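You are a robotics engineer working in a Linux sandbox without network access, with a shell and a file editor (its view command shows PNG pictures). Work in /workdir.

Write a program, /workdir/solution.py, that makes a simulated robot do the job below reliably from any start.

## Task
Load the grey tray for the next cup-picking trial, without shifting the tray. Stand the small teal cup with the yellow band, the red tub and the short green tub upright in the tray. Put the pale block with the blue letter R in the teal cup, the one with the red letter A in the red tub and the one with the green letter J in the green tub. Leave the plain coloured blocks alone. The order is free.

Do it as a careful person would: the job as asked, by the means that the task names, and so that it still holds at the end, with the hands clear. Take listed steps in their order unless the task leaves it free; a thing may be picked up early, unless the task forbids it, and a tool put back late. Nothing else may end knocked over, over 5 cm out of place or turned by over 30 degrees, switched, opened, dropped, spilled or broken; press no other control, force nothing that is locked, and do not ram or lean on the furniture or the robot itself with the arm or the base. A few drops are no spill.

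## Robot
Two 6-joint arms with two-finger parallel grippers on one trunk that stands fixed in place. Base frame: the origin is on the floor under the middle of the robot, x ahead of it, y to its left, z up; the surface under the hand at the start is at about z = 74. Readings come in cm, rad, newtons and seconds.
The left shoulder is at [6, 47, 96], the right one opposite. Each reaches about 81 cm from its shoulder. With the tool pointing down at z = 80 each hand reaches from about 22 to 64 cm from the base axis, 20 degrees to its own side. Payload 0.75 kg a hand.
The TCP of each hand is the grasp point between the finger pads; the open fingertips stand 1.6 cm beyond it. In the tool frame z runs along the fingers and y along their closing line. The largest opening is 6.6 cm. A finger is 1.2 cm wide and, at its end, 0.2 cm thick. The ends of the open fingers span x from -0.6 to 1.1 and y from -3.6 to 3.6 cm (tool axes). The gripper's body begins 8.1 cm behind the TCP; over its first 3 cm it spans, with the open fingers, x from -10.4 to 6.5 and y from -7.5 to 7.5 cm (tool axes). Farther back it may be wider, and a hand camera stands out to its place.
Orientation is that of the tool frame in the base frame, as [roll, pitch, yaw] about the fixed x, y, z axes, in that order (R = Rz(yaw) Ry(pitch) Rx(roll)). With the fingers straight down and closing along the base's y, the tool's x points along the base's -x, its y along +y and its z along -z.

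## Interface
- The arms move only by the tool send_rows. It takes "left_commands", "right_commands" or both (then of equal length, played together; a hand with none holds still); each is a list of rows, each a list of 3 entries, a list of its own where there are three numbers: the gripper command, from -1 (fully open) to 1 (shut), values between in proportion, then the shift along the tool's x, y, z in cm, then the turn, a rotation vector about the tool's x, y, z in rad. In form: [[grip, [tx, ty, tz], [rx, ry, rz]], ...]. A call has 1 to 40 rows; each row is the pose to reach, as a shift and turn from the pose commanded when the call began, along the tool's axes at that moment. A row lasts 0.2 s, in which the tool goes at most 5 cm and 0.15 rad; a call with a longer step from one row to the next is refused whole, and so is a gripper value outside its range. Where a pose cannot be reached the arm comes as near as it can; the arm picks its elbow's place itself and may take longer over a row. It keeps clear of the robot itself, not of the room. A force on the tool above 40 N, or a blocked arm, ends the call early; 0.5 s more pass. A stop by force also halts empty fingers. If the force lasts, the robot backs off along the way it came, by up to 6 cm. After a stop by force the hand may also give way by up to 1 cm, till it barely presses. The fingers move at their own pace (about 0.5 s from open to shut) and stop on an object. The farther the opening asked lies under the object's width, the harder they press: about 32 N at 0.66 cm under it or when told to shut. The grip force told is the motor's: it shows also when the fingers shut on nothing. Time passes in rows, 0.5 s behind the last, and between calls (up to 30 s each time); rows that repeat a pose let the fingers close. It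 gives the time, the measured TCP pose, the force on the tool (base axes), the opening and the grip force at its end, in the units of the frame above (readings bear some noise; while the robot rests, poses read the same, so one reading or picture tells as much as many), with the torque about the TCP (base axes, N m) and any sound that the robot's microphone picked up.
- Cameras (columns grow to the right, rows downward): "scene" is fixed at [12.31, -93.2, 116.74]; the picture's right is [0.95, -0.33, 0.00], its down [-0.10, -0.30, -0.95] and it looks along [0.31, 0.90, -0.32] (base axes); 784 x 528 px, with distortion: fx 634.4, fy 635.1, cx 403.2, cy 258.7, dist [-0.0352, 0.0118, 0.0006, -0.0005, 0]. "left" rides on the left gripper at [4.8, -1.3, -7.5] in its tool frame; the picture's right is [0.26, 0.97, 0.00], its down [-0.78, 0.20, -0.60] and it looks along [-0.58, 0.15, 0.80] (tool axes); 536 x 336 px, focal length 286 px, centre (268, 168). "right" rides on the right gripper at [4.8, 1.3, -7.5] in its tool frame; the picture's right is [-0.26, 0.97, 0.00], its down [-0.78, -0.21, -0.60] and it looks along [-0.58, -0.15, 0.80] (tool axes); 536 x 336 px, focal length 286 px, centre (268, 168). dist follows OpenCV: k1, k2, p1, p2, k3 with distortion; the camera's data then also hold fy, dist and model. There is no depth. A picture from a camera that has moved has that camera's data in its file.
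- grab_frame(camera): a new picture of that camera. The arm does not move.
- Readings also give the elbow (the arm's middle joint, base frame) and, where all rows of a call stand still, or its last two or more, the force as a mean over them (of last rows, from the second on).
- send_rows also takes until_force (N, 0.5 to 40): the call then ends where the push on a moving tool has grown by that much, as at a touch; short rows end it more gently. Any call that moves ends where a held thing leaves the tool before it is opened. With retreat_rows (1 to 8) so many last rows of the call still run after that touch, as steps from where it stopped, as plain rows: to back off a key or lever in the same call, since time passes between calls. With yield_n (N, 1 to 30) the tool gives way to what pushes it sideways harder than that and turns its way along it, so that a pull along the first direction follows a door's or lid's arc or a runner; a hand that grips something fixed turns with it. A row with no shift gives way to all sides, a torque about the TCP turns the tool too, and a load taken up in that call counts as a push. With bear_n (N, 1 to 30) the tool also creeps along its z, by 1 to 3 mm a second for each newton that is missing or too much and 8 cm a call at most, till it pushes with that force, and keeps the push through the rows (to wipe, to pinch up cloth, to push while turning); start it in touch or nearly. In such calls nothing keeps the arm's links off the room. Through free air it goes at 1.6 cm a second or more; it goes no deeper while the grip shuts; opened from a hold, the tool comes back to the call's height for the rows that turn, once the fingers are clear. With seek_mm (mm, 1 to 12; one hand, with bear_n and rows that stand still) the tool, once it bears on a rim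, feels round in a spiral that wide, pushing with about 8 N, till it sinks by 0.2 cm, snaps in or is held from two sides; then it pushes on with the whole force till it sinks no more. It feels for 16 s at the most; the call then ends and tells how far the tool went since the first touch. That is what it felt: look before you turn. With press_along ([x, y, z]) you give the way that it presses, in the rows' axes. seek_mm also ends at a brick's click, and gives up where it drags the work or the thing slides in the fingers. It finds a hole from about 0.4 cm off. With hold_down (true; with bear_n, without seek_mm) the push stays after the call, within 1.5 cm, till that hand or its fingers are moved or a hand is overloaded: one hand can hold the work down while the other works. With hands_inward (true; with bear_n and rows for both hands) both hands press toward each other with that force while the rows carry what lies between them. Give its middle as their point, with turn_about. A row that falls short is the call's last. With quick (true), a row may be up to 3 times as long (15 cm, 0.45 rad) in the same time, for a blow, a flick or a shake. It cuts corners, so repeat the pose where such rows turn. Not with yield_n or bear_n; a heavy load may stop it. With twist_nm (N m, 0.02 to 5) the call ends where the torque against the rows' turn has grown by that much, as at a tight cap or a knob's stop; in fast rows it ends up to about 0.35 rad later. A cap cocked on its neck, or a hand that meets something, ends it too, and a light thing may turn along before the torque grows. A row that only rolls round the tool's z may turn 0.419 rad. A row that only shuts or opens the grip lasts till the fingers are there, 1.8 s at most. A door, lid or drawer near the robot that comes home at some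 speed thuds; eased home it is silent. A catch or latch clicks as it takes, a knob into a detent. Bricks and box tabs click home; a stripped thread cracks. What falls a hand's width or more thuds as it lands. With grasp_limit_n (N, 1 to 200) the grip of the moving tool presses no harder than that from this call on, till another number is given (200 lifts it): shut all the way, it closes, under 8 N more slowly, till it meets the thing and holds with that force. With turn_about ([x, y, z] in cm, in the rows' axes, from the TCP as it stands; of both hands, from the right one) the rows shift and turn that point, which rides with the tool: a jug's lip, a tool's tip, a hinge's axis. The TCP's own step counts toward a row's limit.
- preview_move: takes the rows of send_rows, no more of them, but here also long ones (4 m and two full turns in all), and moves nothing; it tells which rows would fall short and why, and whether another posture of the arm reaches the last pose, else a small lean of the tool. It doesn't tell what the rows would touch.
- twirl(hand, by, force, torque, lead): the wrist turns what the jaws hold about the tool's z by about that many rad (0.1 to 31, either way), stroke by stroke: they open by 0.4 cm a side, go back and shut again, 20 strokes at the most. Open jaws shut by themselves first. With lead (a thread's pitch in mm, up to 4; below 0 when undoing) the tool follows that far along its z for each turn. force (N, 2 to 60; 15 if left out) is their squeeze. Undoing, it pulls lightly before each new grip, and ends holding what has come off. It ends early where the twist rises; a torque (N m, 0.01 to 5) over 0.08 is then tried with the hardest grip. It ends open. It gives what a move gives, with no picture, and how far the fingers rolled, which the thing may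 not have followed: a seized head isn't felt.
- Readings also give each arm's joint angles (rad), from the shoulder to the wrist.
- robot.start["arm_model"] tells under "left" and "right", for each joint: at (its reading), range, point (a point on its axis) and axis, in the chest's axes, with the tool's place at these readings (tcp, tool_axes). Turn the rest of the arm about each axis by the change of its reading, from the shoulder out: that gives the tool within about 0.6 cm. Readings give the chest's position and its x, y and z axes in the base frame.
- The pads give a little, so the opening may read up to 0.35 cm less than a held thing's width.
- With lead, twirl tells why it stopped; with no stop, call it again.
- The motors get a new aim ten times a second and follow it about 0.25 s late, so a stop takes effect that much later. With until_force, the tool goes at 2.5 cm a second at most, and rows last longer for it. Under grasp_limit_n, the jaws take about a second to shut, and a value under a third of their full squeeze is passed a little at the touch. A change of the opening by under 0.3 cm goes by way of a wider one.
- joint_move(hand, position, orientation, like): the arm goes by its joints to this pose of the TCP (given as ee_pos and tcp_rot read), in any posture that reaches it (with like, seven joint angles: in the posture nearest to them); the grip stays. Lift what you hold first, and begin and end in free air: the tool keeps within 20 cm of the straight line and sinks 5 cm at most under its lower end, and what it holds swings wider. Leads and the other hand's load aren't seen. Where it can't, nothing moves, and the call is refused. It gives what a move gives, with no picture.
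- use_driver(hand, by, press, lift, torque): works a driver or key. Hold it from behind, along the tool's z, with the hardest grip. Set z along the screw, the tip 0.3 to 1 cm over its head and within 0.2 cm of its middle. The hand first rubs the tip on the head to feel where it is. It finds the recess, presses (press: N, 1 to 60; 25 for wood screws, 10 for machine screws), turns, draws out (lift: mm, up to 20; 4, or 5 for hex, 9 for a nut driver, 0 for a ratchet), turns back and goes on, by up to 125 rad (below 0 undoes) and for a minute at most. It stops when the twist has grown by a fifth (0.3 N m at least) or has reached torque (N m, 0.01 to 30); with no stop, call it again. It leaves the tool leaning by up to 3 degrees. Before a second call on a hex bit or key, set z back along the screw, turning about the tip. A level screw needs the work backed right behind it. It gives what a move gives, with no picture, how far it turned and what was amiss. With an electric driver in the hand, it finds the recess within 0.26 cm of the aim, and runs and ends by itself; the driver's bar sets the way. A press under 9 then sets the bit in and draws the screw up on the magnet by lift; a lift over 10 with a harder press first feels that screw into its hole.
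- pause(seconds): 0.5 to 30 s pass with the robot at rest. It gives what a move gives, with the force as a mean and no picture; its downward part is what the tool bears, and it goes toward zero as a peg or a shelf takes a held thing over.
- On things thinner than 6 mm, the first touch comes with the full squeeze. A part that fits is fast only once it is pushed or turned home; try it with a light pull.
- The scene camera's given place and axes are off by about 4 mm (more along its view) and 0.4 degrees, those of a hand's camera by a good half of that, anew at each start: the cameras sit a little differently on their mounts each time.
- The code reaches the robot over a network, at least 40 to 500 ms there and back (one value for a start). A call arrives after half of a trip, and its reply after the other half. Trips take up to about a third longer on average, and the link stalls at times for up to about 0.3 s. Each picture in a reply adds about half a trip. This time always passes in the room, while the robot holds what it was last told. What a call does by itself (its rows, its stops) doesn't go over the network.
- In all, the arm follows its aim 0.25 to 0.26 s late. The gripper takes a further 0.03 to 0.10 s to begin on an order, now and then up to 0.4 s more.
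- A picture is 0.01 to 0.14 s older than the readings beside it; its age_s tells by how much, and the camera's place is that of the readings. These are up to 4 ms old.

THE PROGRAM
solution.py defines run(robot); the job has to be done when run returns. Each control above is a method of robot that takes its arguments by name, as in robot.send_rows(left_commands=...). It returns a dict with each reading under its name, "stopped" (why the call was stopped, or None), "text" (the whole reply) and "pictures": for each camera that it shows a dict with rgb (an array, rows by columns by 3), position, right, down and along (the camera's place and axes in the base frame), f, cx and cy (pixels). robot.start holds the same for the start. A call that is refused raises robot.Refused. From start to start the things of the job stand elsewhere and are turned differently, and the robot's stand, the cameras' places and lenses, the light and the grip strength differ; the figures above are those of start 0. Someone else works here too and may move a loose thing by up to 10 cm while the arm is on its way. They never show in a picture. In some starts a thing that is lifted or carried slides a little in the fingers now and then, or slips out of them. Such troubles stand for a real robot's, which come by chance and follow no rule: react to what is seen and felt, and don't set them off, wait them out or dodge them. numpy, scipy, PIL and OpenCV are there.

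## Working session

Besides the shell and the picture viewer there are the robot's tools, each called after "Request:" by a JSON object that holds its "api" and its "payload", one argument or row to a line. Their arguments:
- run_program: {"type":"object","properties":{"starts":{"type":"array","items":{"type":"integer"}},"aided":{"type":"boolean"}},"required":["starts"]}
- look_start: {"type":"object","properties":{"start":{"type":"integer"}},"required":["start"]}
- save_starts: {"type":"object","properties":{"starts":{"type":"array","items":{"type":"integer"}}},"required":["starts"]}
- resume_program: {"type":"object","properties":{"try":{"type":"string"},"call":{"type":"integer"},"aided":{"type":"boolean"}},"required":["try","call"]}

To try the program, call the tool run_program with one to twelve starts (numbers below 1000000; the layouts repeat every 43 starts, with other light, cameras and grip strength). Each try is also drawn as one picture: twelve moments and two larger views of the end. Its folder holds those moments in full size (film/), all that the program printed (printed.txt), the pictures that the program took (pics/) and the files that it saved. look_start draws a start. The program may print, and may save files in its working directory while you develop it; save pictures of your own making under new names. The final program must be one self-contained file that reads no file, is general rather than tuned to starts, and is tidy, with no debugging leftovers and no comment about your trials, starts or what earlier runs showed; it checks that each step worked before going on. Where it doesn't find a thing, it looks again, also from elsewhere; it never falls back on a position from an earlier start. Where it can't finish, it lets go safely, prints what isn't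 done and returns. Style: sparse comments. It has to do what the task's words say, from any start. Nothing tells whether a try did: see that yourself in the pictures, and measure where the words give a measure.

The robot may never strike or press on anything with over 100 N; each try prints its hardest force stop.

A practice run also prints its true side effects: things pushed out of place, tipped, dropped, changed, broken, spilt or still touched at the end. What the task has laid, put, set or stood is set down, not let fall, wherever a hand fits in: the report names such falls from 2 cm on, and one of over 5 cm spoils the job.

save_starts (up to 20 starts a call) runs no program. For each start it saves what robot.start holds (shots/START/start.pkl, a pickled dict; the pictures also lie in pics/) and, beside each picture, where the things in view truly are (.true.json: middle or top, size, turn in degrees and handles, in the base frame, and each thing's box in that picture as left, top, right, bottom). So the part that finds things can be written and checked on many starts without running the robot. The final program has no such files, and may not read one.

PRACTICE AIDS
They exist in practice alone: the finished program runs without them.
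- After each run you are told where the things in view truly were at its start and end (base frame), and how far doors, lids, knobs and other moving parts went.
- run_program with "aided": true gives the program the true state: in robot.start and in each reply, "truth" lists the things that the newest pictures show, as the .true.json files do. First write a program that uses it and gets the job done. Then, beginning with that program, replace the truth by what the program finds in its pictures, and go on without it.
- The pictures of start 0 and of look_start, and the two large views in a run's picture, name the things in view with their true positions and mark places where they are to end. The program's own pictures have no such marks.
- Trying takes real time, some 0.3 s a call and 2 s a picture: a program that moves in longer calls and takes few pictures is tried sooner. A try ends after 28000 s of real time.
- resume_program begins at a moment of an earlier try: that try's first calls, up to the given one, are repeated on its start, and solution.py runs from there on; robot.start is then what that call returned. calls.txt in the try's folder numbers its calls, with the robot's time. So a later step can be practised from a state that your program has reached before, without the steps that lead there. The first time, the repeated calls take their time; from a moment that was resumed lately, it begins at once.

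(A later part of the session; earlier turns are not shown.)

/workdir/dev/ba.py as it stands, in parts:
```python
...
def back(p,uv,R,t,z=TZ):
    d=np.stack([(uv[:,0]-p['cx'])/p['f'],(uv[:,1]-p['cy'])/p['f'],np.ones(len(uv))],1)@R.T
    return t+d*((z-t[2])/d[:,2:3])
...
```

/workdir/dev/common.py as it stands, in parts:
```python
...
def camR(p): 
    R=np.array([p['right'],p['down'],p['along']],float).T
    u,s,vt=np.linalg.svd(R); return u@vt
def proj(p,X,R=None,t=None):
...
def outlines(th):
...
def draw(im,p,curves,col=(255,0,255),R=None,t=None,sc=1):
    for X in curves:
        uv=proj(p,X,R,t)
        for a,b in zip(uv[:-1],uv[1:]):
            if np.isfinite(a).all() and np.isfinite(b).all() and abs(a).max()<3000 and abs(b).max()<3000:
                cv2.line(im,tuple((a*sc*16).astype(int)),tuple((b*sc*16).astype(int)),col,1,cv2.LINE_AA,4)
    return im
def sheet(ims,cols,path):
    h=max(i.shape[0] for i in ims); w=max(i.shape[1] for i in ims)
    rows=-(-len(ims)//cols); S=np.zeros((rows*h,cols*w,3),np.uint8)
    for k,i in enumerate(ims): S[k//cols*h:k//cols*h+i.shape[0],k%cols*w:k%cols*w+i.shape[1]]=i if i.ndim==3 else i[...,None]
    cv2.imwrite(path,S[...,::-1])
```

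```bash
cd /workdir/dev; cat > kin.py <<'E'
from common import *
import sys
from scipy.optimize import least_squares
np.set_printoptions(precision=2,suppress=True,linewidth=200)
def fk(model,q):
    R=np.eye(3); t=np.zeros(3); pts=[];axs=[]
    for k in (0,1,3,4,5,6):
        a=np.array(model['axis'][k]); p=np.array(model['point'][k])+[0,0,96]
        pts.append(R@p+t); axs.append(R@a)
        Q=Rot.from_rotvec(a/np.linalg.norm(a)*(q[k]-model['at'][k])).as_matrix()
        t=R@(p-Q@p)+t; R=R@Q
    return R@(np.array(model['tcp'])+[0,0,96])+t, R@np.array(model['tool_axes']).T, np.array(pts), np.array(axs)
if __name__=='__main__':
  for run in sys.argv[1:]:
    s=int(run.split('start')[1]); am=pickle.load(open(f'../shots/{s}/start.pkl','rb'))['arm_model']
    log=[l for l in pickle.load(open(f'../runs/{run}/log.pkl','rb')) if l[0]!='scene']
    R,t=pickle.load(open(f'/tmp/P_{run}.pkl','rb'))
    print(run)
    for k,(h,r,f) in enumerate(log):
        P=f['pictures'][h]
        Rt=Rot.from_euler('xyz',r[h+'_tcp_rot']).as_matrix(); pt=np.array(r[h+'_ee_pos'])
        E=R[k]@camR(P).T; w=np.degrees(Rot.from_matrix(E).as_rotvec())
        tcp=t[k]+E@(pt-P['position'])
        q=np.array(r[h+'_joint angles']); p2,R2,pts,axs=fk(am[h],q)
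        a=np.arctan2(pt[1]-pts[1][1],pt[0]-pts[1][0]); A=Rot.from_euler('z',a).as_matrix()
        print(h[0],pt.round(0),'q',q[[0,1,3,4,5,6]],'armfr',A.T@w,'dTCP',A.T@(tcp-pt),'fk%.2f'%np.linalg.norm(p2-pt))
E
python3 kin.py 003_start0 003_start2 003_start12 | cut -c1-140
```

```text
003_start0
l [ 30.  10. 103.] q [1.   0.3  1.26 0.   1.6  1.  ] armfr [ 1.09 -5.94 -0.45] dTCP [ 0.45 -1.44  0.3 ] fk0.03
l [ 30.  10. 104.] q [0.99 0.28 1.26 0.   1.6  0.18] armfr [ 1.13 -5.85 -0.36] dTCP [ 0.56 -1.58  0.31] fk0.06
l [ 30.  10. 104.] q [ 0.99  0.28  1.26 -0.    1.6  -0.6 ] armfr [ 0.99 -5.81 -0.44] dTCP [ 0.51 -1.68  0.27] fk0.01
l [ 30.  20. 104.] q [0.84 0.28 1.31 0.02 1.93 0.03] armfr [ 0.41 -5.9  -0.13] dTCP [-0.04 -1.58 -0.52] fk0.04
l [ 40.  10. 100.] q [0.82 0.93 0.32 0.   2.21 0.03] armfr [  0.59 -11.62   0.08] dTCP [ 1.01 -1.15  2.29] fk0.06
l [45.  5. 94.] q [0.82 0.9  0.53 0.01 1.67 0.02] armfr [ 1.25 -5.96 -0.33] dTCP [-0.25 -0.82  0.31] fk0.04
l [45.  5. 92.] q [0.82 0.91 0.59 0.   1.64 0.82] armfr [ 1.42 -5.77 -0.4 ] dTCP [-0.19 -0.75  0.08] fk0.05
l [45.  5. 92.] q [ 0.82  0.92  0.59  0.    1.65 -1.17] armfr [ 0.98 -5.64 -0.4 ] dTCP [-0.29 -0.94  0.09] fk0.03
l [48. -2. 90.] q [ 0.87  0.89  0.73 -0.03  1.13  0.07] armfr [ 1.86 -5.77 -0.63] dTCP [-0.15 -0.84  0.96] fk0.06
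l [30. -5. 90.] q [ 1.14  0.88  0.71 -0.02  1.54  0.34] armfr [ 1.48 -5.68 -0.46] dTCP [ 1.17 -1.5   0.06] fk0.06
l [28. 10. 87.] q [1.04 0.4  1.67 0.01 1.09 0.23] armfr [ 0.9  -5.93 -1.01] dTCP [ 0.72 -1.74  0.15] fk0.04
l [28. 10. 88.] q [1.03 0.38 1.68 0.   1.09 1.53] armfr [ 1.18 -5.74 -0.9 ] dTCP [ 0.61 -1.65  0.2 ] fk0.07
l [38. 22. 90.] q [0.66 0.27 1.76 0.02 1.1  0.65] armfr [ 1.3  -5.86 -0.87] dTCP [-0.49 -0.93  0.25] fk0.03
l [38. 22. 90.] q [ 0.66  0.27  1.76  0.    1.11 -0.84] armfr [ 0.9  -5.69 -0.97] dTCP [-0.54 -1.11  0.2 ] fk0.02
l [ 35.  40. 104.] q [ 0.23 -0.21  1.86  0.01  1.49 -0.59] armfr [ 1.24 -5.76 -0.47] dTCP [-1.45  0.08  0.29] fk0.04
r [ 29. -35. 104.] q [ 0.46 -0.31  1.97  0.    1.49  0.46] armfr [ 2.69  2.28 -3.44] dTCP [ 1.18 -0.55  0.04] fk0.03
r [ 30. -35. 104.] q [ 0.47 -0.29  1.94 -0.    1.49 -0.33] armfr [ 2.74  2.04 -3.44] dTCP [ 1.33 -0.43  0.02] fk0.02
r [ 30. -35. 104.] q [ 0.47 -0.29  1.94  0.    1.49 -1.14] armfr [ 2.67  2.04 -3.46] dTCP [ 1.37 -0.13  0.07] fk0.01
r [ 30. -25. 104.] q [ 0.75  0.15  1.51 -0.03  1.89 -0.06] armfr [ 1.03  1.98 -3.05] dTCP [ 0.76 -0.83  0.27] fk0.02
r [ 40. -20. 100.] q [ 0.69  0.49  1.1  -0.03  1.86 -0.11] armfr [ 1.39  1.94 -3.02] dTCP [ 0.99 -0.53  0.22] fk0.08
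r [ 45. -12.  92.] q [ 0.73  0.65  1.06  0.    1.44 -0.07] armfr [ 2.66  2.04 -3.54] dTCP [ 0.9  -0.34  0.12] fk0.07
r [ 45. -12.  91.] q [0.73 0.65 1.08 0.   1.41 0.73] armfr [ 2.8   2.16 -3.62] dTCP [ 0.65 -0.45  0.14] fk0.13
r [ 45. -12.  91.] q [ 0.73  0.65  1.08  0.    1.42 -1.26] armfr [ 2.63  1.88 -3.64] dTCP [0.94 0.05 0.11] fk0.02
r [48. -2. 92.] q [ 0.82  0.7   1.05 -0.01  0.97  0.02] armfr [ 4.48  2.   -3.36] dTCP [ 0.76 -0.39 -0.04] fk0.03
r [30. -5. 89.] q [ 1.05  0.55  1.36 -0.    1.25  0.25] armfr [ 2.46  2.02 -4.17] dTCP [ 0.06 -0.75  0.09] fk0.04
r [ 28. -20.  88.] q [0.89 0.13 2.03 0.01 0.98 0.09] armfr [ 2.36  2.07 -4.73] dTCP [ 0.38 -1.03  0.04] fk0.06
r [ 28. -20.  88.] q [0.89 0.13 2.04 0.   0.97 1.39] armfr [ 2.51  2.1  -4.75] dTCP [-0.05 -1.02  0.06] fk0.07
r [ 40. -40.  90.] q [0.2  0.09 2.01 0.02 1.04 0.19] armfr [ 2.4   2.26 -4.53] dTCP [ 1.59  0.06 -0.  ] fk0.02
r [ 40. -40.  90.] q [ 0.2   0.1   2.    0.    1.04 -1.3 ] armfr [ 2.38  1.98 -4.59] dTCP [1.72 0.51 0.  ] fk0.04
r [ 55. -40.  92.] q [ 0.15  0.53  1.28 -0.    1.33 -0.67] armfr [ 2.6   1.95 -3.79] dTCP [1.92 0.83 0.02] fk0.04
r [ 28. -42.  90.] q [ 0.23 -0.26  2.42 -0.    0.99  0.23] armfr [ 2.31  2.24 -4.7 ] dTCP [ 1.49 -0.33 -0.01] fk0.05
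003_start2
l [ 30.  10. 103.] q [ 1.    0.31  1.25 -0.    1.61  0.99] armfr [-0.98  0.77 -3.09] dTCP [ 0.14  1.1  -0.73] fk0.07
l [ 30.  10. 104.] q [0.99 0.28 1.26 0.   1.59 0.19] armfr [-1.1   0.9  -3.08] dTCP [ 0.29  1.06 -0.66] fk0.03
l [ 30.  10. 104.] q [ 0.99  0.28  1.27 -0.    1.6  -0.6 ] armfr [-1.17  0.85 -3.09] dTCP [ 0.25  0.96 -0.69] fk0.03
l [ 30.  20. 104.] q [0.84 0.27 1.32 0.02 1.94 0.03] armfr [-1.1   0.78 -3.03] dTCP [ 0.77  1.29 -0.58] fk0.03
l [ 40.  11. 102.] q [0.82 0.86 0.38 0.01 2.19 0.02] armfr [-1.11  0.82 -3.45] dTCP [ 0.66  0.62 -0.62] fk0.07
l [45.  5. 92.] q [0.82 0.94 0.54 0.   1.67 0.03] armfr [-1.17  0.85 -3.17] dTCP [ 0.74  0.12 -0.61] fk0.06
l [45.  5. 90.] q [0.82 0.94 0.62 0.   1.63 0.82] armfr [-1.19  0.82 -3.11] dTCP [ 0.67  0.23 -0.55] fk0.05
l [45.  5. 92.] q [ 0.83  0.92  0.57 -0.01  1.66 -1.18] armfr [-1.17  0.91 -3.09] dTCP [ 0.66 -0.04 -0.6 ] fk0.03
l [48. -2. 91.] q [ 0.87  0.86  0.77 -0.03  1.11  0.08] armfr [-1.15  0.74 -3.16] dTCP [ 0.69 -0.12 -0.69] fk0.05
l [30. -5. 91.] q [ 1.14  0.86  0.69 -0.01  1.55  0.34] armfr [-0.64 -0.36 -3.3 ] dTCP [-0.8   0.34 -0.74] fk0.09
l [28. 10. 87.] q [1.04 0.4  1.68 0.   1.09 0.24] armfr [-0.97  0.8  -2.58] dTCP [ 0.13  1.2  -0.57] fk0.04
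l [28. 10. 88.] q [1.03 0.38 1.68 0.01 1.09 1.52] armfr [-0.91  0.78 -2.58] dTCP [ 0.01  1.24 -0.56] fk0.04
l [38. 22. 90.] q [0.66 0.27 1.76 0.02 1.1  0.66] armfr [-1.08  0.82 -2.64] dTCP [ 1.44  0.86 -0.6 ] fk0.02
l [38. 22. 90.] q [ 0.66  0.27  1.76  0.    1.11 -0.84] armfr [-1.09  1.   -2.62] dTCP [ 1.54  0.64 -0.6 ] fk0.05
l [ 35.  40. 104.] q [ 0.22 -0.21  1.87  0.01  1.48 -0.59] armfr [-0.93  1.06 -2.91] dTCP [ 2.81 -0.08 -0.6 ] fk0.01
r [ 30. -35. 104.] q [ 0.47 -0.31  1.97 -0.01  1.49  0.46] armfr [ 1.26  1.15 -1.77] dTCP [-1.66  1.37  0.15] fk0.02
r [ 30. -35. 104.] q [ 0.47 -0.29  1.94 -0.01  1.49 -0.33] armfr [ 1.34  1.22 -1.7 ] dTCP [-1.62  1.17  0.22] fk0.03
r [ 30. -35. 104.] q [ 0.47 -0.29  1.94  0.    1.49 -1.13] armfr [ 1.29  1.23 -1.75] dTCP [-1.5   1.19  0.26] fk0.03
r [ 30. -25. 104.] q [ 0.75  0.14  1.51 -0.02  1.89 -0.06] armfr [ 2.12  1.2  -1.92] dTCP [-0.75  0.98  0.4 ] fk0.04
r [ 40. -20. 100.] q [ 0.69  0.5   1.09 -0.03  1.86 -0.12] armfr [ 1.92  1.09 -1.75] dTCP [-1.13  0.21  0.38] fk0.05
r [ 45. -12.  92.] q [ 0.73  0.65  1.06 -0.01  1.44 -0.06] armfr [ 1.2   1.11 -1.86] dTCP [-1.17 -0.25  0.36] fk0.02
r [ 45. -12.  92.] q [ 0.73  0.65  1.08 -0.    1.42  0.72] armfr [ 1.24  1.09 -1.83] dTCP [-1.18 -0.22  0.34] fk0.09
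r [ 45. -12.  91.] q [ 0.73  0.65  1.09  0.    1.41 -1.26] armfr [ 1.23  1.06 -1.83] dTCP [-1.04 -0.29  0.36] fk0.07
r [48. -2. 92.] q [ 0.82  0.69  1.06 -0.    0.97  0.01] armfr [ 0.33  1.17 -2.07] dTCP [-1.12 -0.9   0.14] fk0.08
r [30. -4. 88.] q [ 1.06  0.56  1.35 -0.01  1.25  0.26] armfr [ 1.18  1.12 -2.07] dTCP [-0.21 -0.14  0.38] fk0.06
r [ 28. -20.  88.] q [0.89 0.12 2.04 0.01 0.98 0.08] armfr [ 1.06  1.06 -2.27] dTCP [-0.56  0.85  0.32] fk0.03
r [ 28. -20.  88.] q [0.88 0.12 2.04 0.   0.97 1.39] armfr [ 1.12  1.08 -2.3 ] dTCP [-0.56  0.95  0.38] fk0.09
r [ 40. -40.  90.] q [0.21 0.09 2.01 0.02 1.03 0.2 ] armfr [ 1.18  1.2  -2.26] dTCP [-2.35  0.47  0.33] fk0.04
r [ 40. -40.  90.] q [ 0.2   0.09  2.   -0.01  1.04 -1.29] armfr [ 1.16  1.12 -2.22] dTCP [-2.3   0.34  0.28] fk0.08
r [ 55. -40.  92.] q [ 0.14  0.53  1.28 -0.    1.33 -0.68] armfr [ 1.24  1.   -1.9 ] dTCP [-2.67 -0.66  0.25] fk0.09
r [ 29. -42.  90.] q [ 0.23 -0.24  2.41  0.    0.98  0.24] armfr [ 1.21  1.1  -2.26] dTCP [-2.22  1.2   0.26] fk0.02
003_start12
l [ 30.  10. 103.] q [ 0.99  0.3   1.25 -0.    1.59  0.99] armfr [-0.48 -1.18 -2.05] dTCP [0.07 0.01 0.01] fk0.05
l [ 30.  10. 104.] q [1.   0.28 1.26 0.   1.6  0.2 ] armfr [-0.41 -1.19 -2.07] dTCP [-0.06  0.21  0.01] fk0.08
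l [ 30.  10. 104.] q [ 1.    0.28  1.26  0.    1.6  -0.61] armfr [-0.39 -1.38 -2.1 ] dTCP [-0.05  0.5  -0.02] fk0.03
l [ 30.  20. 104.] q [0.84 0.28 1.32 0.02 1.94 0.03] armfr [-0.44 -1.23 -2.04] dTCP [ 0.2   0.52 -0.06] fk0.02
l [ 40.  10. 102.] q [0.82 0.88 0.33 0.02 2.19 0.03] armfr [-0.51 -1.28 -2.23] dTCP [ 0.17  0.18 -0.05] fk0.08
l [45.  5. 91.] q [ 0.82  0.96  0.51 -0.    1.7   0.02] armfr [-0.4  -1.21 -2.11] dTCP [ 0.24 -0.14 -0.02] fk0.03
l [45.  5. 90.] q [0.82 0.95 0.58 0.   1.65 0.82] armfr [-0.49 -1.11 -2.05] dTCP [ 0.36 -0.35  0.  ] fk0.04
l [45.  5. 92.] q [ 0.83  0.9   0.59 -0.    1.64 -1.18] armfr [-0.3  -1.4  -2.11] dTCP [0.42 0.17 0.02] fk0.08
l [48. -2. 91.] q [ 0.87  0.87  0.77 -0.02  1.1   0.07] armfr [-0.31 -1.22 -1.99] dTCP [ 0.17 -0.37  0.02] fk0.10
l [30. -5. 92.] q [ 1.15  0.89  0.64 -0.02  1.58  0.35] armfr [-0.38 -1.16 -2.12] dTCP [-0.35 -0.33 -0.03] fk0.04
l [28. 10. 87.] q [ 1.04  0.4   1.68 -0.    1.09  0.24] armfr [-0.37 -1.11 -1.78] dTCP [-0.07  0.25 -0.  ] fk0.06
l [28. 10. 88.] q [1.03 0.37 1.68 0.01 1.1  1.53] armfr [-0.56 -1.15 -1.82] dTCP [0.22 0.01 0.02] fk0.05
l [38. 22. 90.] q [0.66 0.27 1.76 0.02 1.11 0.65] armfr [-0.35 -1.14 -1.77] dTCP [ 0.69  0.17 -0.01] fk0.03
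l [38. 22. 90.] q [ 0.66  0.26  1.76  0.    1.11 -0.83] armfr [-0.33 -1.32 -1.82] dTCP [0.72 0.62 0.01] fk0.04
l [ 35.  40. 103.] q [ 0.22 -0.19  1.86  0.01  1.47 -0.59] armfr [-0.52 -1.23 -2.01] dTCP [1.4  0.62 0.05] fk0.04
r [ 30. -35. 104.] q [ 0.47 -0.31  1.96 -0.01  1.49  0.47] armfr [ 5.4  -0.25 -1.96] dTCP [-0.62  1.02 -0.37] fk0.03
r [ 30. -35. 104.] q [ 0.47 -0.29  1.95 -0.01  1.49 -0.32] armfr [ 5.27 -0.08 -2.01] dTCP [-0.54  1.19 -0.35] fk0.03
r [ 30. -35. 104.] q [ 0.46 -0.29  1.95  0.    1.49 -1.15] armfr [ 5.08 -0.01 -2.02] dTCP [-0.61  1.37 -0.24] fk0.06
r [ 30. -25. 104.] q [ 0.76  0.15  1.49 -0.02  1.89 -0.05] armfr [ 5.93 -0.11 -2.19] dTCP [-0.51  0.97 -0.35] fk0.04
r [ 40. -20. 100.] q [ 0.69  0.48  1.11 -0.03  1.85 -0.12] armfr [ 5.85 -0.08 -1.89] dTCP [-0.52  0.29 -0.33] fk0.06
r [ 45. -12.  92.] q [ 0.73  0.65  1.06  0.    1.43 -0.07] armfr [ 5.26 -0.22 -2.29] dTCP [-0.21 -0.15 -0.18] fk0.07
r [ 45. -12.  92.] q [0.73 0.65 1.08 0.   1.41 0.73] armfr [ 5.3  -0.35 -2.4 ] dTCP [-0.29 -0.35 -0.22] fk0.03
r [ 45. -12.  92.] q [ 0.73  0.65  1.08 -0.    1.42 -1.26] armfr [ 5.06 -0.27 -2.39] dTCP [-0.38  0.12 -0.18] fk0.07
r [48. -2. 91.] q [ 0.82  0.71  1.05 -0.01  0.98  0.02] armfr [ 4.46 -0.25 -2.65] dTCP [ 0.05 -0.98  0.  ] fk0.04
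r [30. -5. 89.] q [ 1.05  0.55  1.36 -0.01  1.25  0.25] armfr [ 4.96 -0.32 -3.25] dTCP [ 0.21  0.04 -0.14] fk0.05
r [ 28. -20.  88.] q [0.89 0.13 2.03 0.01 0.98 0.09] armfr [ 4.39 -0.39 -4.29] dTCP [ 0.04  0.66 -0.29] fk0.04
r [ 28. -20.  88.] q [0.89 0.13 2.04 0.   0.97 1.38] armfr [ 4.54 -0.54 -4.3 ] dTCP [-0.19  0.45 -0.27] fk0.05
r [ 40. -40.  90.] q [0.2  0.08 2.02 0.02 1.03 0.19] armfr [ 4.77 -0.1  -4.02] dTCP [-0.73  0.2  -0.35] fk0.01
r [ 40. -40.  90.] q [ 0.2   0.1   2.    0.    1.04 -1.31] armfr [ 4.45 -0.04 -4.09] dTCP [-0.92  0.55 -0.37] fk0.10
r [ 55. -40.  92.] q [ 0.14  0.54  1.25 -0.    1.35 -0.66] armfr [ 5.48 -0.05 -2.5 ] dTCP [-0.91 -0.49 -0.46] fk0.11
r [ 28. -42.  90.] q [ 0.23 -0.26  2.42  0.    0.98  0.22] armfr [ 4.64 -0.08 -4.3 ] dTCP [-0.76  0.88 -0.41] fk0.02
```

```bash
cd /workdir/dev; cat > kin2.py <<'E'
from kin import *
def apply(x,axs,pts,pt,Rt,mode):
    # returns rigid correction (E,u): X_true=E X+u
    E=np.eye(3);u=np.zeros(3)
    for k in range(6):
        Q=Rot.from_rotvec(axs[k]/np.linalg.norm(axs[k])*x[k]).as_matrix()
        u=E@(pts[k]-Q@pts[k])+u; E=E@Q
    Q=Rot.from_rotvec(Rt@x[6:9]).as_matrix()
    u=E@(pt-Q@pt+Rt@x[9:12])+u; E=E@Q
    return E,u+x[12:15]
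for run in sys.argv[1:]:
    s=int(run.split('start')[1]); am=pickle.load(open(f'../shots/{s}/start.pkl','rb'))['arm_model']
    log=[l for l in pickle.load(open(f'../runs/{run}/log.pkl','rb')) if l[0]!='scene']
    R,t=pickle.load(open(f'/tmp/P_{run}.pkl','rb'))
    D=[]
    for k,(h,r,f) in enumerate(log):
        P=f['pictures'][h]; q=np.array(r[h+'_joint angles']); p2,R2,pts,axs=fk(am[h],q)
        D.append((h=='right',axs,pts,np.array(r[h+'_ee_pos']),Rot.from_euler('xyz',r[h+'_tcp_rot']).as_matrix(),camR(P),np.array(P['position'])))
    def res(x,full=False):
        out=[]
        G=Rot.from_euler('z',x[30]).as_matrix()
        for k,(h,axs,pts,pt,Rt,Rc,tc) in enumerate(D):
            E,u=apply(x[15*h:15*h+15],axs,pts,pt,Rt,0)
            c=np.array([35,-10,74.]); tk=c+(1+x[33])*G@(t[k]-c)+[x[31],x[32],0]
            out.append(np.r_[np.degrees(Rot.from_matrix(G@R[k]@(E@Rc).T).as_rotvec()),tk-(E@tc+u)])
        out=np.array(out)
        if full: return out
        pr=np.r_[[1/.06]*6,[1/.005]*3,[1/.2]*3,[1/1.]*3]
        return np.r_[(out/[.1,.1,.1,.05,.05,.05]).ravel(),x[:15]*pr,x[15:30]*pr]
    s=least_squares(res,np.zeros(34),loss='soft_l1',max_nfev=30)
    x=s.x; o=res(x,True)
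    print(run,'gauge',x[30:]*[57,1,1,100])
    for h in (0,1): y=x[15*h:15*h+15]; print(' dq',np.degrees(y[:6]),'tool',np.degrees(y[6:9]),y[9:12],'base',y[12:])
    print(' med',np.median(abs(o),0)); 
    for k in range(len(o)):
        if abs(o[k,:3]).max()>0.3 or abs(o[k,3:]).max()>0.2: print('   ',k,o[k],log[k][2]['pictures'][log[k][0]]['age_s'])
E
python3 kin2.py 003_start0 003_start2 003_start12 | cut -c1-150
```

```text
003_start0 gauge [-3.51  0.02 -0.78 -0.43]
 dq [ 1.63  0.31 -0.34 -1.03 -5.69 -2.27] tool [ 0.1  -0.17  0.04] [-0.12 -0.03 -0.12] base [-0.25  0.53 -0.04]
 dq [-2.22 -0.26  0.46  2.92  1.67  4.41] tool [0.09 0.08 0.09] [-0.26 -0.24  0.03] base [0.23 0.25 0.01]
 med [0.05 0.05 0.05 0.05 0.04 0.03]
    4 [-4.31 -3.8   0.08  0.18 -0.28  2.43] 0.036
003_start2 gauge [ 3.39  0.08 -0.06  0.85]
 dq [-0.26  0.16 -0.39  1.07  1.08  0.06] tool [ 0.11 -0.06 -0.  ] [-0.09  0.03  0.28] base [-0.    0.17 -0.17]
 dq [-0.39 -0.04  0.09  1.22  1.12 -2.15] tool [ 0.    0.01 -0.01] [ 0.13 -0.05 -0.35] base [ 0.   -0.17  0.19]
 med [0.03 0.05 0.03 0.02 0.02 0.03]
    9 [-0.82 -0.96 -0.2  -0.35  0.39 -0.22] 0.042
    14 [ 0.28  0.12  0.09 -0.01 -0.25  0.06] 0.048
003_start12 gauge [ 1.72  0.15 -0.01 -0.16]
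 dq [ 0.14  0.08 -0.38  0.5  -1.   -0.18] tool [-0.13  0.07  0.  ] [ 0.31 -0.02 -0.02] base [-0.1   0.33 -0.19]
 dq [-1.71 -0.28 -0.02  5.12  0.19 -1.86] tool [-0.23  0.14 -0.02] [-0.27 -0.01  0.47] base [ 0.1  -0.33 -0.12]
 med [0.03 0.05 0.03 0.02 0.02 0.02]
    29 [ 0.37  0.08  0.16 -0.03 -0.18 -0.26] 0.025
```

```bash
cd /workdir/dev; grep -n "^left" ../runs/003_start0/printed.txt | sed -n 4,7p; cat > e3.py <<'E'
from ba import *
np.set_printoptions(precision=2,suppress=True,linewidth=200)
ims=[]
for run,ks in (('003_start0',(3,4,5)),('003_start2',(8,9,10))):
    log=[l for l in pickle.load(open(f'../runs/{run}/log.pkl','rb')) if l[0]!='scene']
    R,t=pickle.load(open(f'/tmp/P_{run}.pkl','rb')); M=pickle.load(open(f'/tmp/M_{run}.pkl','rb'))
    P=[l[2]['pictures'][l[0]] for l in log]
    for k in ks:
        h,r,f=log[k]; Rt=Rot.from_euler('xyz',r[h+'_tcp_rot']).as_matrix()
        print(k,Rt.T@(P[k]['position']-r[h+'_ee_pos']),Rt.T@P[k]['along'],[(j if i==k else i,n,round(float(np.median(np.linalg.norm(back(P[i],a,R[i],t[i])-back(P[j],b,R[j],t[j]),axis=1))),2)) for i,j,a,b,n in M if k in (i,j)][:8])
        ims.append(draw(P[k]['rgb'].copy(),P[k],outlines(f['truth'])))
sheet(ims,3,'../pics/a.png')
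E
python3 e3.py
```

```text
5:left [ 30  20 104] err [ 0.17 -0.43 -0.03] [-0.94 -0.27 -0.59] None [11.4, -13.9, 2.8] 10.4
6:left [ 40  10 100] err [-0.19  0.47 -0.5 ] [1.28 0.74 0.19] None [13.4, -15.5, 1.9] 12.5
7:left [45  5 92] err [ 0.26 -0.36  2.31] [-1.95 -1.45  0.13] None [-19.5, 20.9, -6.1] 14.4
8:left [45  5 92] err [-0.02  0.13 -0.13] [ 0.09 -0.   -0.32] None [4.3, -4.8, 5.2] 16.7
3 [ 4.76 -1.25 -7.6 ] [-0.58  0.15  0.8 ] [(0, 378, 0.08), (1, 191, 0.08), (2, 86, 0.09), (4, 144, 0.06), (5, 75, 0.09), (6, 123, 0.11), (7, 21, 0.11), (8, 22, 0.11)]
4 [ 4.61 -1.28 -7.34] [-0.57  0.15  0.81] [(0, 69, 0.1), (1, 198, 0.07), (2, 132, 0.08), (3, 144, 0.06), (5, 255, 0.09), (6, 249, 0.09), (7, 55, 0.11), (8, 213, 0.09)]
5 [ 4.77 -1.28 -7.45] [-0.57  0.15  0.8 ] [(0, 42, 0.09), (1, 43, 0.1), (2, 87, 0.09), (3, 75, 0.09), (4, 255, 0.09), (6, 192, 0.08), (7, 74, 0.11), (8, 295, 0.06)]
8 [ 4.72 -1.3  -7.59] [-0.58  0.15  0.8 ] [(3, 28, 8.51), (4, 25, 0.08), (5, 55, 0.06), (6, 27, 0.08), (7, 20, 7.53), (19, 29, 5.36), (20, 61, 0.14), (21, 26, 0.12)]
9 [ 4.76 -1.29 -7.63] [-0.58  0.15  0.8 ] [(0, 34, 0.09), (1, 41, 0.08), (2, 60, 0.1), (3, 38, 0.08), (4, 35, 0.09), (5, 26, 0.07), (6, 26, 0.07), (7, 93, 0.12)]
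10 [ 4.76 -1.33 -7.62] [-0.58  0.15  0.8 ] [(0, 100, 0.08), (1, 190, 0.06), (2, 120, 0.08), (3, 108, 0.07), (4, 111, 0.07), (5, 33, 0.09), (6, 52, 0.1), (7, 73, 0.09)]
```

View /workdir/pics/a.png

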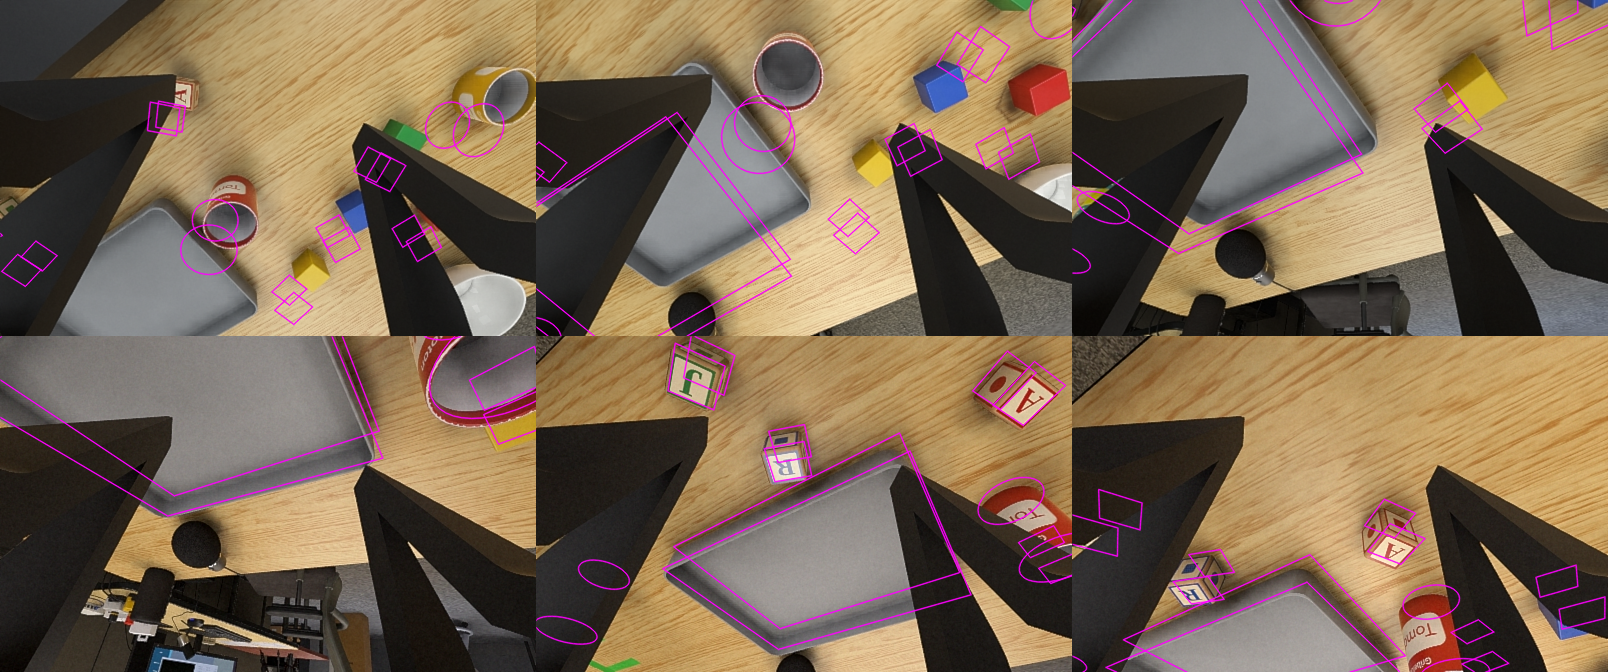

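```bash
cd /workdir/dev; cat > anchor.py <<'E'
from ba import *
np.set_printoptions(precision=2,suppress=True,linewidth=200)
def pj(p,X,R,t): return proj(p,X,R,t)-0.5
def patch(P,R,t,c,z,half,S,yaw=0):
    g=(np.arange(int(2*half*S))+.5)/S-half; gx,gy=np.meshgrid(g,g)
    X=np.stack([c[0]+gx*np.cos(yaw)-gy*np.sin(yaw),c[1]+gx*np.sin(yaw)+gy*np.cos(yaw),np.full(gx.shape,z)],-1)
    L=[]
    for p,Rk,tk in zip(P,R,t):
        if np.linalg.norm(tk-[c[0],c[1],z])>42+half: continue
        uv=np.nan_to_num(pj(p,X,Rk,tk),nan=-99).astype(np.float32)
        im=cv2.remap(p['rgb'].astype(np.float32),uv[...,0],uv[...,1],cv2.INTER_CUBIC,borderValue=(0,0,0))
        dark=cv2.dilate(cv2.morphologyEx((p['rgb'].max(2)<62).astype(np.uint8),cv2.MORPH_OPEN,np.ones((9,9))),np.ones((7,7)))
        bad=cv2.remap(dark,uv[...,0],uv[...,1],cv2.INTER_NEAREST,borderValue=1)>0
        im[bad]=np.nan; L.append(im)
    import warnings; warnings.simplefilter('ignore')
    return np.nan_to_num(np.nanmedian(L,0))
if __name__=='__main__':
  ims=[]
  for run in sys.argv[1:]:
    log=[l for l in pickle.load(open(f'../runs/{run}/log.pkl','rb')) if l[0]!='scene']
    R,t=pickle.load(open(f'/tmp/P_{run}.pkl','rb')); P=[l[2]['pictures'][l[0]] for l in log]
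    th=[x for x in log[-1][2]['truth'] if 'tub' in x['name'] or 'cup' in x['name']]
    for rep in range(3):
      A=[];B=[]
      for x in th:
        if 'corn' in x['name']: continue
        S=20; im=patch(P,R,t,x['centre'],x['foot_top_z'][1],7,S)
        b=im[...,2]; rid=cv2.GaussianBlur(b,(0,0),1.5)-cv2.GaussianBlur(b,(0,0),4)
        best=[]
        for rad in np.arange(3.0,3.35,0.02):
            yy,xx=np.mgrid[-75:76,-75:76]; K=np.exp(-0.5*((np.hypot(xx,yy)-rad*S)/1.0)**2).astype(np.float32); K/=K.sum()
            C=cv2.filter2D(rid.astype(np.float32),-1,K); j=np.unravel_index(C.argmax(),C.shape); best.append((C.max(),rad,j))
        v,rad,j=max(best); c=np.array(x['centre'][:2])+(np.array(j[::-1])+.5)/S-7
        A.append(c);B.append(x['centre'][:2])
        if rep==2: print(x['name'],round(rad,2),c-B[-1],round(v,1))
        if rep==2 and run==sys.argv[1]: ims.append(cv2.resize(np.clip(im,0,255).astype(np.uint8)[50:-50,50:-50],(400,400)))
      a=np.array(A)@[1,1j]; b=np.array(B)@[1,1j]; m=np.vdot(a-a.mean(),b-b.mean())/np.vdot(a-a.mean(),a-a.mean()); o=b.mean()-m*a.mean()
      G=Rot.from_euler('z',np.angle(m)).as_matrix(); R=G@R; w=m*(t[:,0]+1j*t[:,1])+o; t=np.stack([w.real,w.imag,74+(t[:,2]-74)*abs(m)],1)
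    pickle.dump((R,t),open(f'/tmp/P_{run}.pkl','wb'))
    if run==sys.argv[1]:
      for x in log[-1][2]['truth']:
        if x['name']=='letter block': ims.append(np.clip(patch(P,R,t,x['centre'],77.4,2,100,np.radians(x['yaw'])),0,255).astype(np.uint8))
      x=[x for x in log[-1][2]['truth'] if x['name']=='grey tray' and 'centre' in x][0]
      for z in (77.5,74.3): ims.append(np.clip(patch(P,R,t,x['centre'],z,20,10,np.radians(x['yaw'])),0,255).astype(np.uint8))
  sheet(ims,4,'../pics/a.png')
E
python3 anchor.py 003_start0 003_start2 003_start12; sed -i 's/x\[15:30\]\*pr\]/x[15:30]*pr,x[30:]*[1e4,1e3,1e3,1e4]]/' kin2.py; python3 kin2.py 003_start0 003_start2 003_start12 | cut -c1-150;  python3 kin.py 003_start0 | cut -c1-140 | awk 'NR%3==0'
```

```text
green bean tub 3.24 [ 0.02 -0.02] 26.3
small cup 3.22 [0.02 0.02] 28.9
red tomato tub 3.22 [-0.02 -0.03] 31.7
green bean tub 3.24 [-0.02  0.02] 17.4
small cup 3.24 [-0.02  0.02] 30.7
red tomato tub 3.22 [-0.02  0.03] 34.1
green bean tub 3.24 [-0.02  0.02] 19.1
small cup 3.22 [-0.02  0.02] 22.5
red tomato tub 3.22 [0.02 0.03] 34.6
003_start0 gauge [-0.39 -0.   -0.   -0.  ]
 dq [ 2.03 -1.42  2.08 -1.13 -6.26 -0.86] tool [ 0.03 -0.27  0.01] [ 0.04 -0.04  0.01] base [-0.07  0.04 -0.02]
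 dq [-1.87  0.5  -0.57  2.84  1.88  4.41] tool [ 0.05  0.18 -0.56] [-0.11 -0.09  0.  ] base [ 0.08 -0.   -0.  ]
 med [0.09 0.09 0.03 0.07 0.15 0.12]
    0 [-0.31  0.17 -0.04  0.04  0.15  0.12] 0.033
    3 [-0.35  0.37  0.14 -0.11 -0.04 -0.01] 0.047
    4 [-4.57 -3.52  0.06 -0.04  0.33  2.01] 0.036
    5 [-0.04 -0.1  -0.07 -0.24  0.81 -0.3 ] 0.049
    6 [ 0.05 -0.03 -0.03 -0.13  0.85 -0.43] 0.048
    7 [ 0.04 -0.03 -0.03 -0.4   0.67 -0.4 ] 0.037
    8 [ 0.3  -0.29  0.02 -0.02  0.65 -0.26] 0.049
    9 [ 0.24 -0.16  0.13 -0.   -0.06 -0.44] 0.039
    10 [-0.13  0.11 -0.07  0.03 -0.3  -0.06] 0.051
    12 [-0.03 -0.02 -0.04  0.04  0.26  0.03] 0.03
    14 [ 0.19 -0.02  0.02 -0.32  0.44  0.44] 0.041
    15 [-0.15  0.13 -0.02  0.11 -0.12 -0.21] 0.051
    16 [ 0.07 -0.01 -0.05  0.14 -0.06 -0.23] 0.05
    22 [ 0.14  0.04 -0.03 -0.07  0.29  0.13] 0.045
    23 [0.2  0.09 0.02 0.   0.12 0.24] 0.024
    25 [ 0.04  0.01  0.    0.07 -0.2  -0.01] 0.026
    26 [-0.1   0.08  0.01 -0.11 -0.39  0.  ] 0.049
    28 [ 0.14  0.07  0.01  0.04  0.32 -0.09] 0.027
    29 [ 0.06 -0.08  0.04  0.17  0.38  0.03] 0.049
003_start2 gauge [-0. -0.  0. -0.]
 dq [-0.74  0.43  0.08  1.05  0.3  -0.22] tool [0.1  0.   0.16] [-0.  0.  0.] base [ 0.  0. -0.]
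 dq [-0.75 -0.12 -0.83  1.15  2.07 -1.37] tool [-0.05  0.04 -1.15] [ 0. -0. -0.] base [ 0. -0.  0.]
 med [0.05 0.07 0.02 0.11 0.08 0.05]
    9 [-0.84 -0.95 -0.19 -0.39  0.45 -0.17] 0.042
    12 [-0.02  0.09 -0.02  0.22 -0.02 -0.07] 0.035
    14 [ 0.22  0.15  0.08  0.21 -0.3  -0.02] 0.048
    16 [ 0.06  0.13  0.04  0.29 -0.12  0.04] 0.036
    17 [ 0.05  0.15 -0.02  0.41 -0.08  0.07] 0.031
    18 [-0.1  -0.04  0.09  0.33  0.04  0.05] 0.036
    19 [ 0.01 -0.12  0.11  0.24  0.03  0.  ] 0.036
    25 [-0.   -0.04  0.   -0.04 -0.28  0.06] 0.037
003_start12 gauge [-0.  0.  0. -0.]
 dq [-0.07  0.09 -0.37  0.5  -1.01 -0.18] tool [-0.13  0.07  0.  ] [ 0.31 -0.02 -0.02] base [-0.48  0.15 -0.17]
 dq [-1.5  -0.28 -0.02  5.12  0.18 -1.86] tool [-0.23  0.14 -0.02] [-0.27 -0.01  0.48] base [ 0.06 -0.52 -0.1 ]
 med [0.03 0.05 0.03 0.02 0.02 0.02]
    29 [ 0.37  0.08  0.16 -0.03 -0.18 -0.26] 0.025
l [ 30.  10. 104.] q [0.99 0.28 1.26 0.   1.6  0.18] armfr [ 1.02 -5.87 -2.48] dTCP [ 1.21 -1.51  0.15] fk0.06
l [ 40.  10. 100.] q [0.82 0.93 0.32 0.   2.21 0.03] armfr [  0.37 -11.63  -2.04] dTCP [ 1.91 -1.49  2.13] fk0.06
l [45.  5. 92.] q [ 0.82  0.92  0.59  0.    1.65 -1.17] armfr [ 0.87 -5.66 -2.52] dTCP [ 0.59 -1.53 -0.02] fk0.03
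l [28. 10. 87.] q [1.04 0.4  1.67 0.01 1.09 0.23] armfr [ 0.79 -5.94 -3.13] dTCP [ 1.29 -1.59  0.06] fk0.04
l [38. 22. 90.] q [ 0.66  0.27  1.76  0.    1.11 -0.84] armfr [ 0.79 -5.71 -3.09] dTCP [ 0.66 -1.28  0.09] fk0.02
r [ 30. -35. 104.] q [ 0.47 -0.29  1.94 -0.    1.49 -0.33] armfr [ 2.77  1.99 -5.56] dTCP [ 0.1  -0.21 -0.15] fk0.02
r [ 40. -20. 100.] q [ 0.69  0.49  1.1  -0.03  1.86 -0.11] armfr [ 1.43  1.92 -5.15] dTCP [-0.05 -0.7   0.06] fk0.08
r [ 45. -12.  91.] q [ 0.73  0.65  1.08  0.    1.42 -1.26] armfr [ 2.67  1.84 -5.76] dTCP [-0.04 -0.38  0.  ] fk0.02
r [ 28. -20.  88.] q [0.89 0.13 2.03 0.01 0.98 0.09] armfr [ 2.4   2.03 -6.85] dTCP [-0.29 -0.73 -0.06] fk0.06
r [ 40. -40.  90.] q [ 0.2   0.1   2.    0.    1.04 -1.3 ] armfr [ 2.41  1.94 -6.71] dTCP [ 0.18  0.11 -0.1 ] fk0.04
```

View /workdir/pics/a.png

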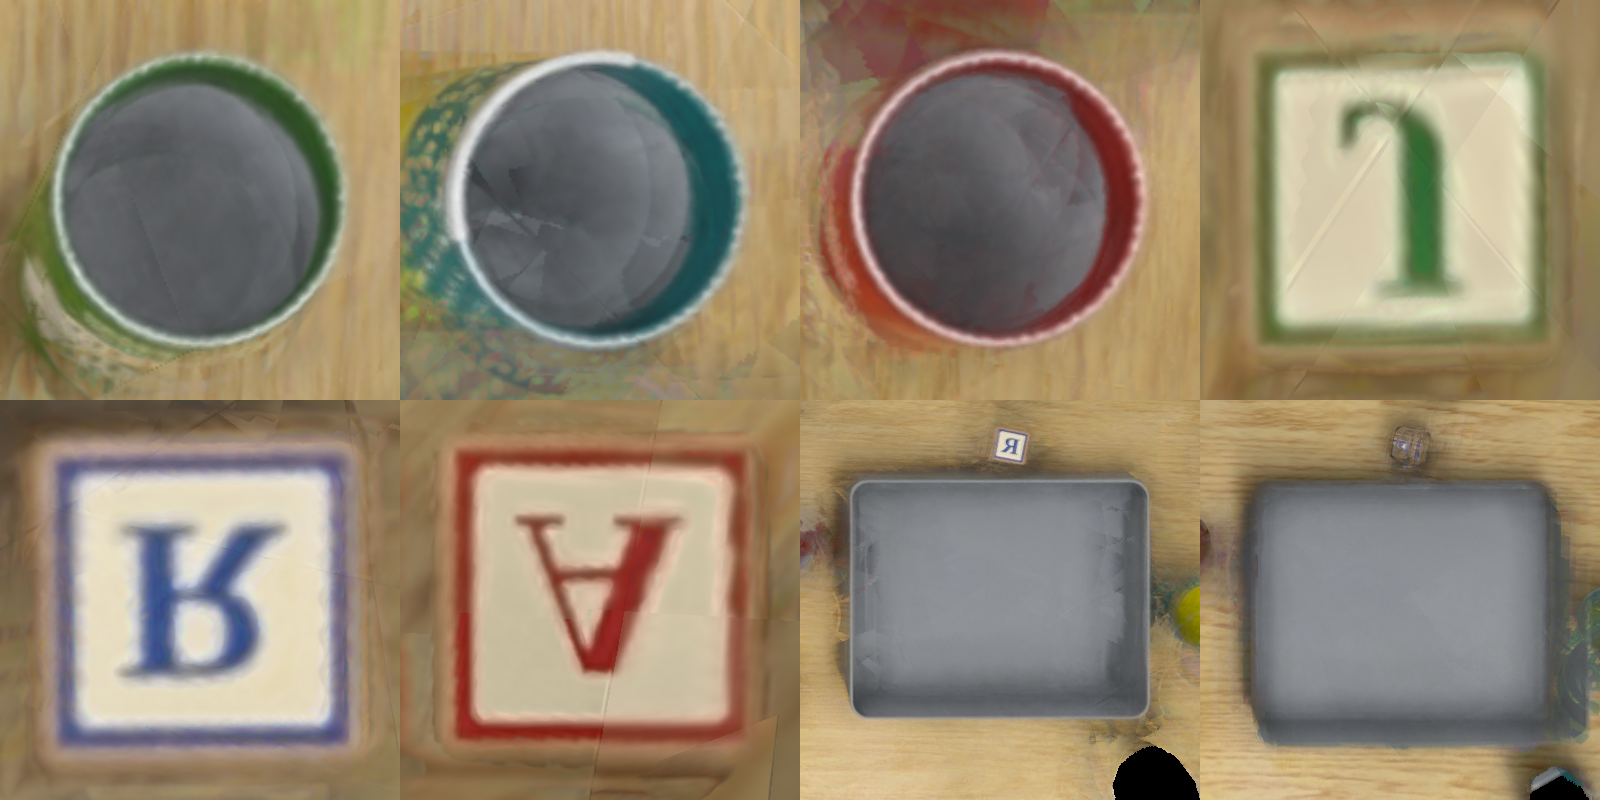

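```bash
cd /workdir; cat > solution.py <<'E'
import numpy as np, pickle, time
from scipy.spatial.transform import Rotation as Rot
def pose(r,h):
    return np.array(r[h+'_ee_pos'],float), Rot.from_euler('xyz',r[h+'_tcp_rot']).as_matrix()
def down(yaw,lean=0):
    return Rot.from_euler('z',yaw).as_matrix()@Rot.from_euler('y',-lean).as_matrix()@np.diag([-1.,1,-1])
def rows_to(p0,R0,p1,R1,g,step=3.5,hold=0):
    d=R0.T@(p1-p0); w=Rot.from_matrix(R0.T@R1).as_rotvec()
    n=int(max(1,np.ceil(np.linalg.norm(d)/step),np.ceil(np.linalg.norm(w)/0.14)))
    rows=[[g,(d*(i+1)/n).tolist(),(w*(i+1)/n).tolist()] for i in range(n)]
    return rows+[rows[-1]]*hold
def run(robot):
    log=[]; h='left'
    C=[np.array([30,10,104.]),down(0)]
    r=robot.joint_move(hand=h,position=C[0].tolist(),orientation=Rot.from_matrix(C[1]).as_euler('xyz').tolist())
    def rec(tag,r,pic=False):
        f=robot.grab_frame(camera=h) if pic else None
        log.append((tag,C[0].copy(),C[1].copy(),r,f))
    rec('jm',r)
    def go(p,R,g=-1,pic=False,hold=2,step=3.5,tag='go',**kw):
        rows=rows_to(C[0],C[1],np.array(p,float),R,g,hold=hold,step=step)
        r=robot.send_rows(left_commands=rows,**kw); C[:]=np.array(p,float),R
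        rec(tag,r,pic); return r
    go([30,20,104],down(-0.8,-0.4))
    go([40,10,100],down(-0.8,-0.3),pic=True)
    rec('pause',robot.pause(seconds=1),True)
    rec('pause',robot.pause(seconds=3),True)
    go([39,11,100],down(-0.8,-0.3),pic=True)
    go([40,10,100],down(-0.8,-0.15),pic=True)
    go([46,4,96],down(-0.8),pic=True)
    go([47,3,96],down(-0.8),pic=True)
    go([48,2,96],down(-0.8),pic=True)
    for xy in ([44,6],[36,16],[30,30]):
        go(xy+[96],down(-0.8))
        for z in (92,91,90,89,88): go(xy+[z],down(-0.8),step=1,tag='dn')
        rec('pause',robot.pause(seconds=5))
        for z in (88.5,89,89.5,90,91,92,93,94): go(xy+[z],down(-0.8),step=1,tag='up')
        rec('pause',robot.pause(seconds=5))
        for d in (0.3,0.6,0.9,1.5,2,1.7,1.4,1.1,0.5,0): go([xy[0]+d*.7,xy[1]+d*.7,94],down(-0.8+d*0.03),step=1,tag='side')
    pickle.dump(log,open('log.pkl','wb'))
E
```

```text
(no output)
```

Request:
{"api": "run_program", "payload": {
  "starts": [0]
}}

```text
start 0: the program ran to its end; ended at 139 s after 96 calls; force stops 0; side effects: none; picture: runs/004_start0/film.png
truly, at the start (base frame, cm): green bean tub middle [36.1, -44.3, 76.8], turned 100.0 degrees; grey tray top [47.0, -16.0, 74.3], turned -90.0 degrees; letter block middle [24.5, -20.1, 75.7], turned 170.0 degrees; small cup middle [49.0, -37.1, 78.0], turned 24.0 degrees; letter block middle [31.6, -17.1, 75.7], turned 102.0 degrees; red tomato tub middle [41.3, 6.4, 78.0], turned -179.0 degrees; letter block middle [25.9, 10.2, 75.7], turned 136.0 degrees; grey tray middle [47.0, -16.0, 75.7], turned -90.0 degrees; yellow wooden block middle [58.0, 9.0, 76.0], turned -76.0 degrees; blue wooden block middle [53.0, 20.0, 76.0], turned -93.0 degrees; green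 wooden block middle [47.0, 30.0, 76.0], turned -59.0 degrees
truly, at the end (base frame, cm): green bean tub middle [36.1, -44.3, 76.8], turned 100.0 degrees; grey tray top [47.0, -16.0, 74.3], turned -90.0 degrees; letter block middle [24.5, -20.1, 75.7], turned 170.0 degrees; small cup middle [49.0, -37.1, 78.0], turned 24.0 degrees; letter block middle [31.6, -17.1, 75.7], turned 102.0 degrees; red tomato tub middle [41.3, 6.4, 78.0], turned -179.0 degrees; letter block middle [25.9, 10.2, 75.7], turned 136.0 degrees; green wooden block middle [47.0, 30.0, 76.0], turned -59.0 degrees; yellow corn tub middle [48.0, 42.0, 76.8], turned -60.0 degrees; blue wooden block middle [53.0, 20.0, 76.0], turned -93.0 degrees; red wooden block middle [60.0, 30.0, 76.0], turned -90.0 degrees; grey tray middle [47.0, -16.0, 75.7], turned -90.0 degrees; sponge middle [47.0, 63.0, 75.6]
```

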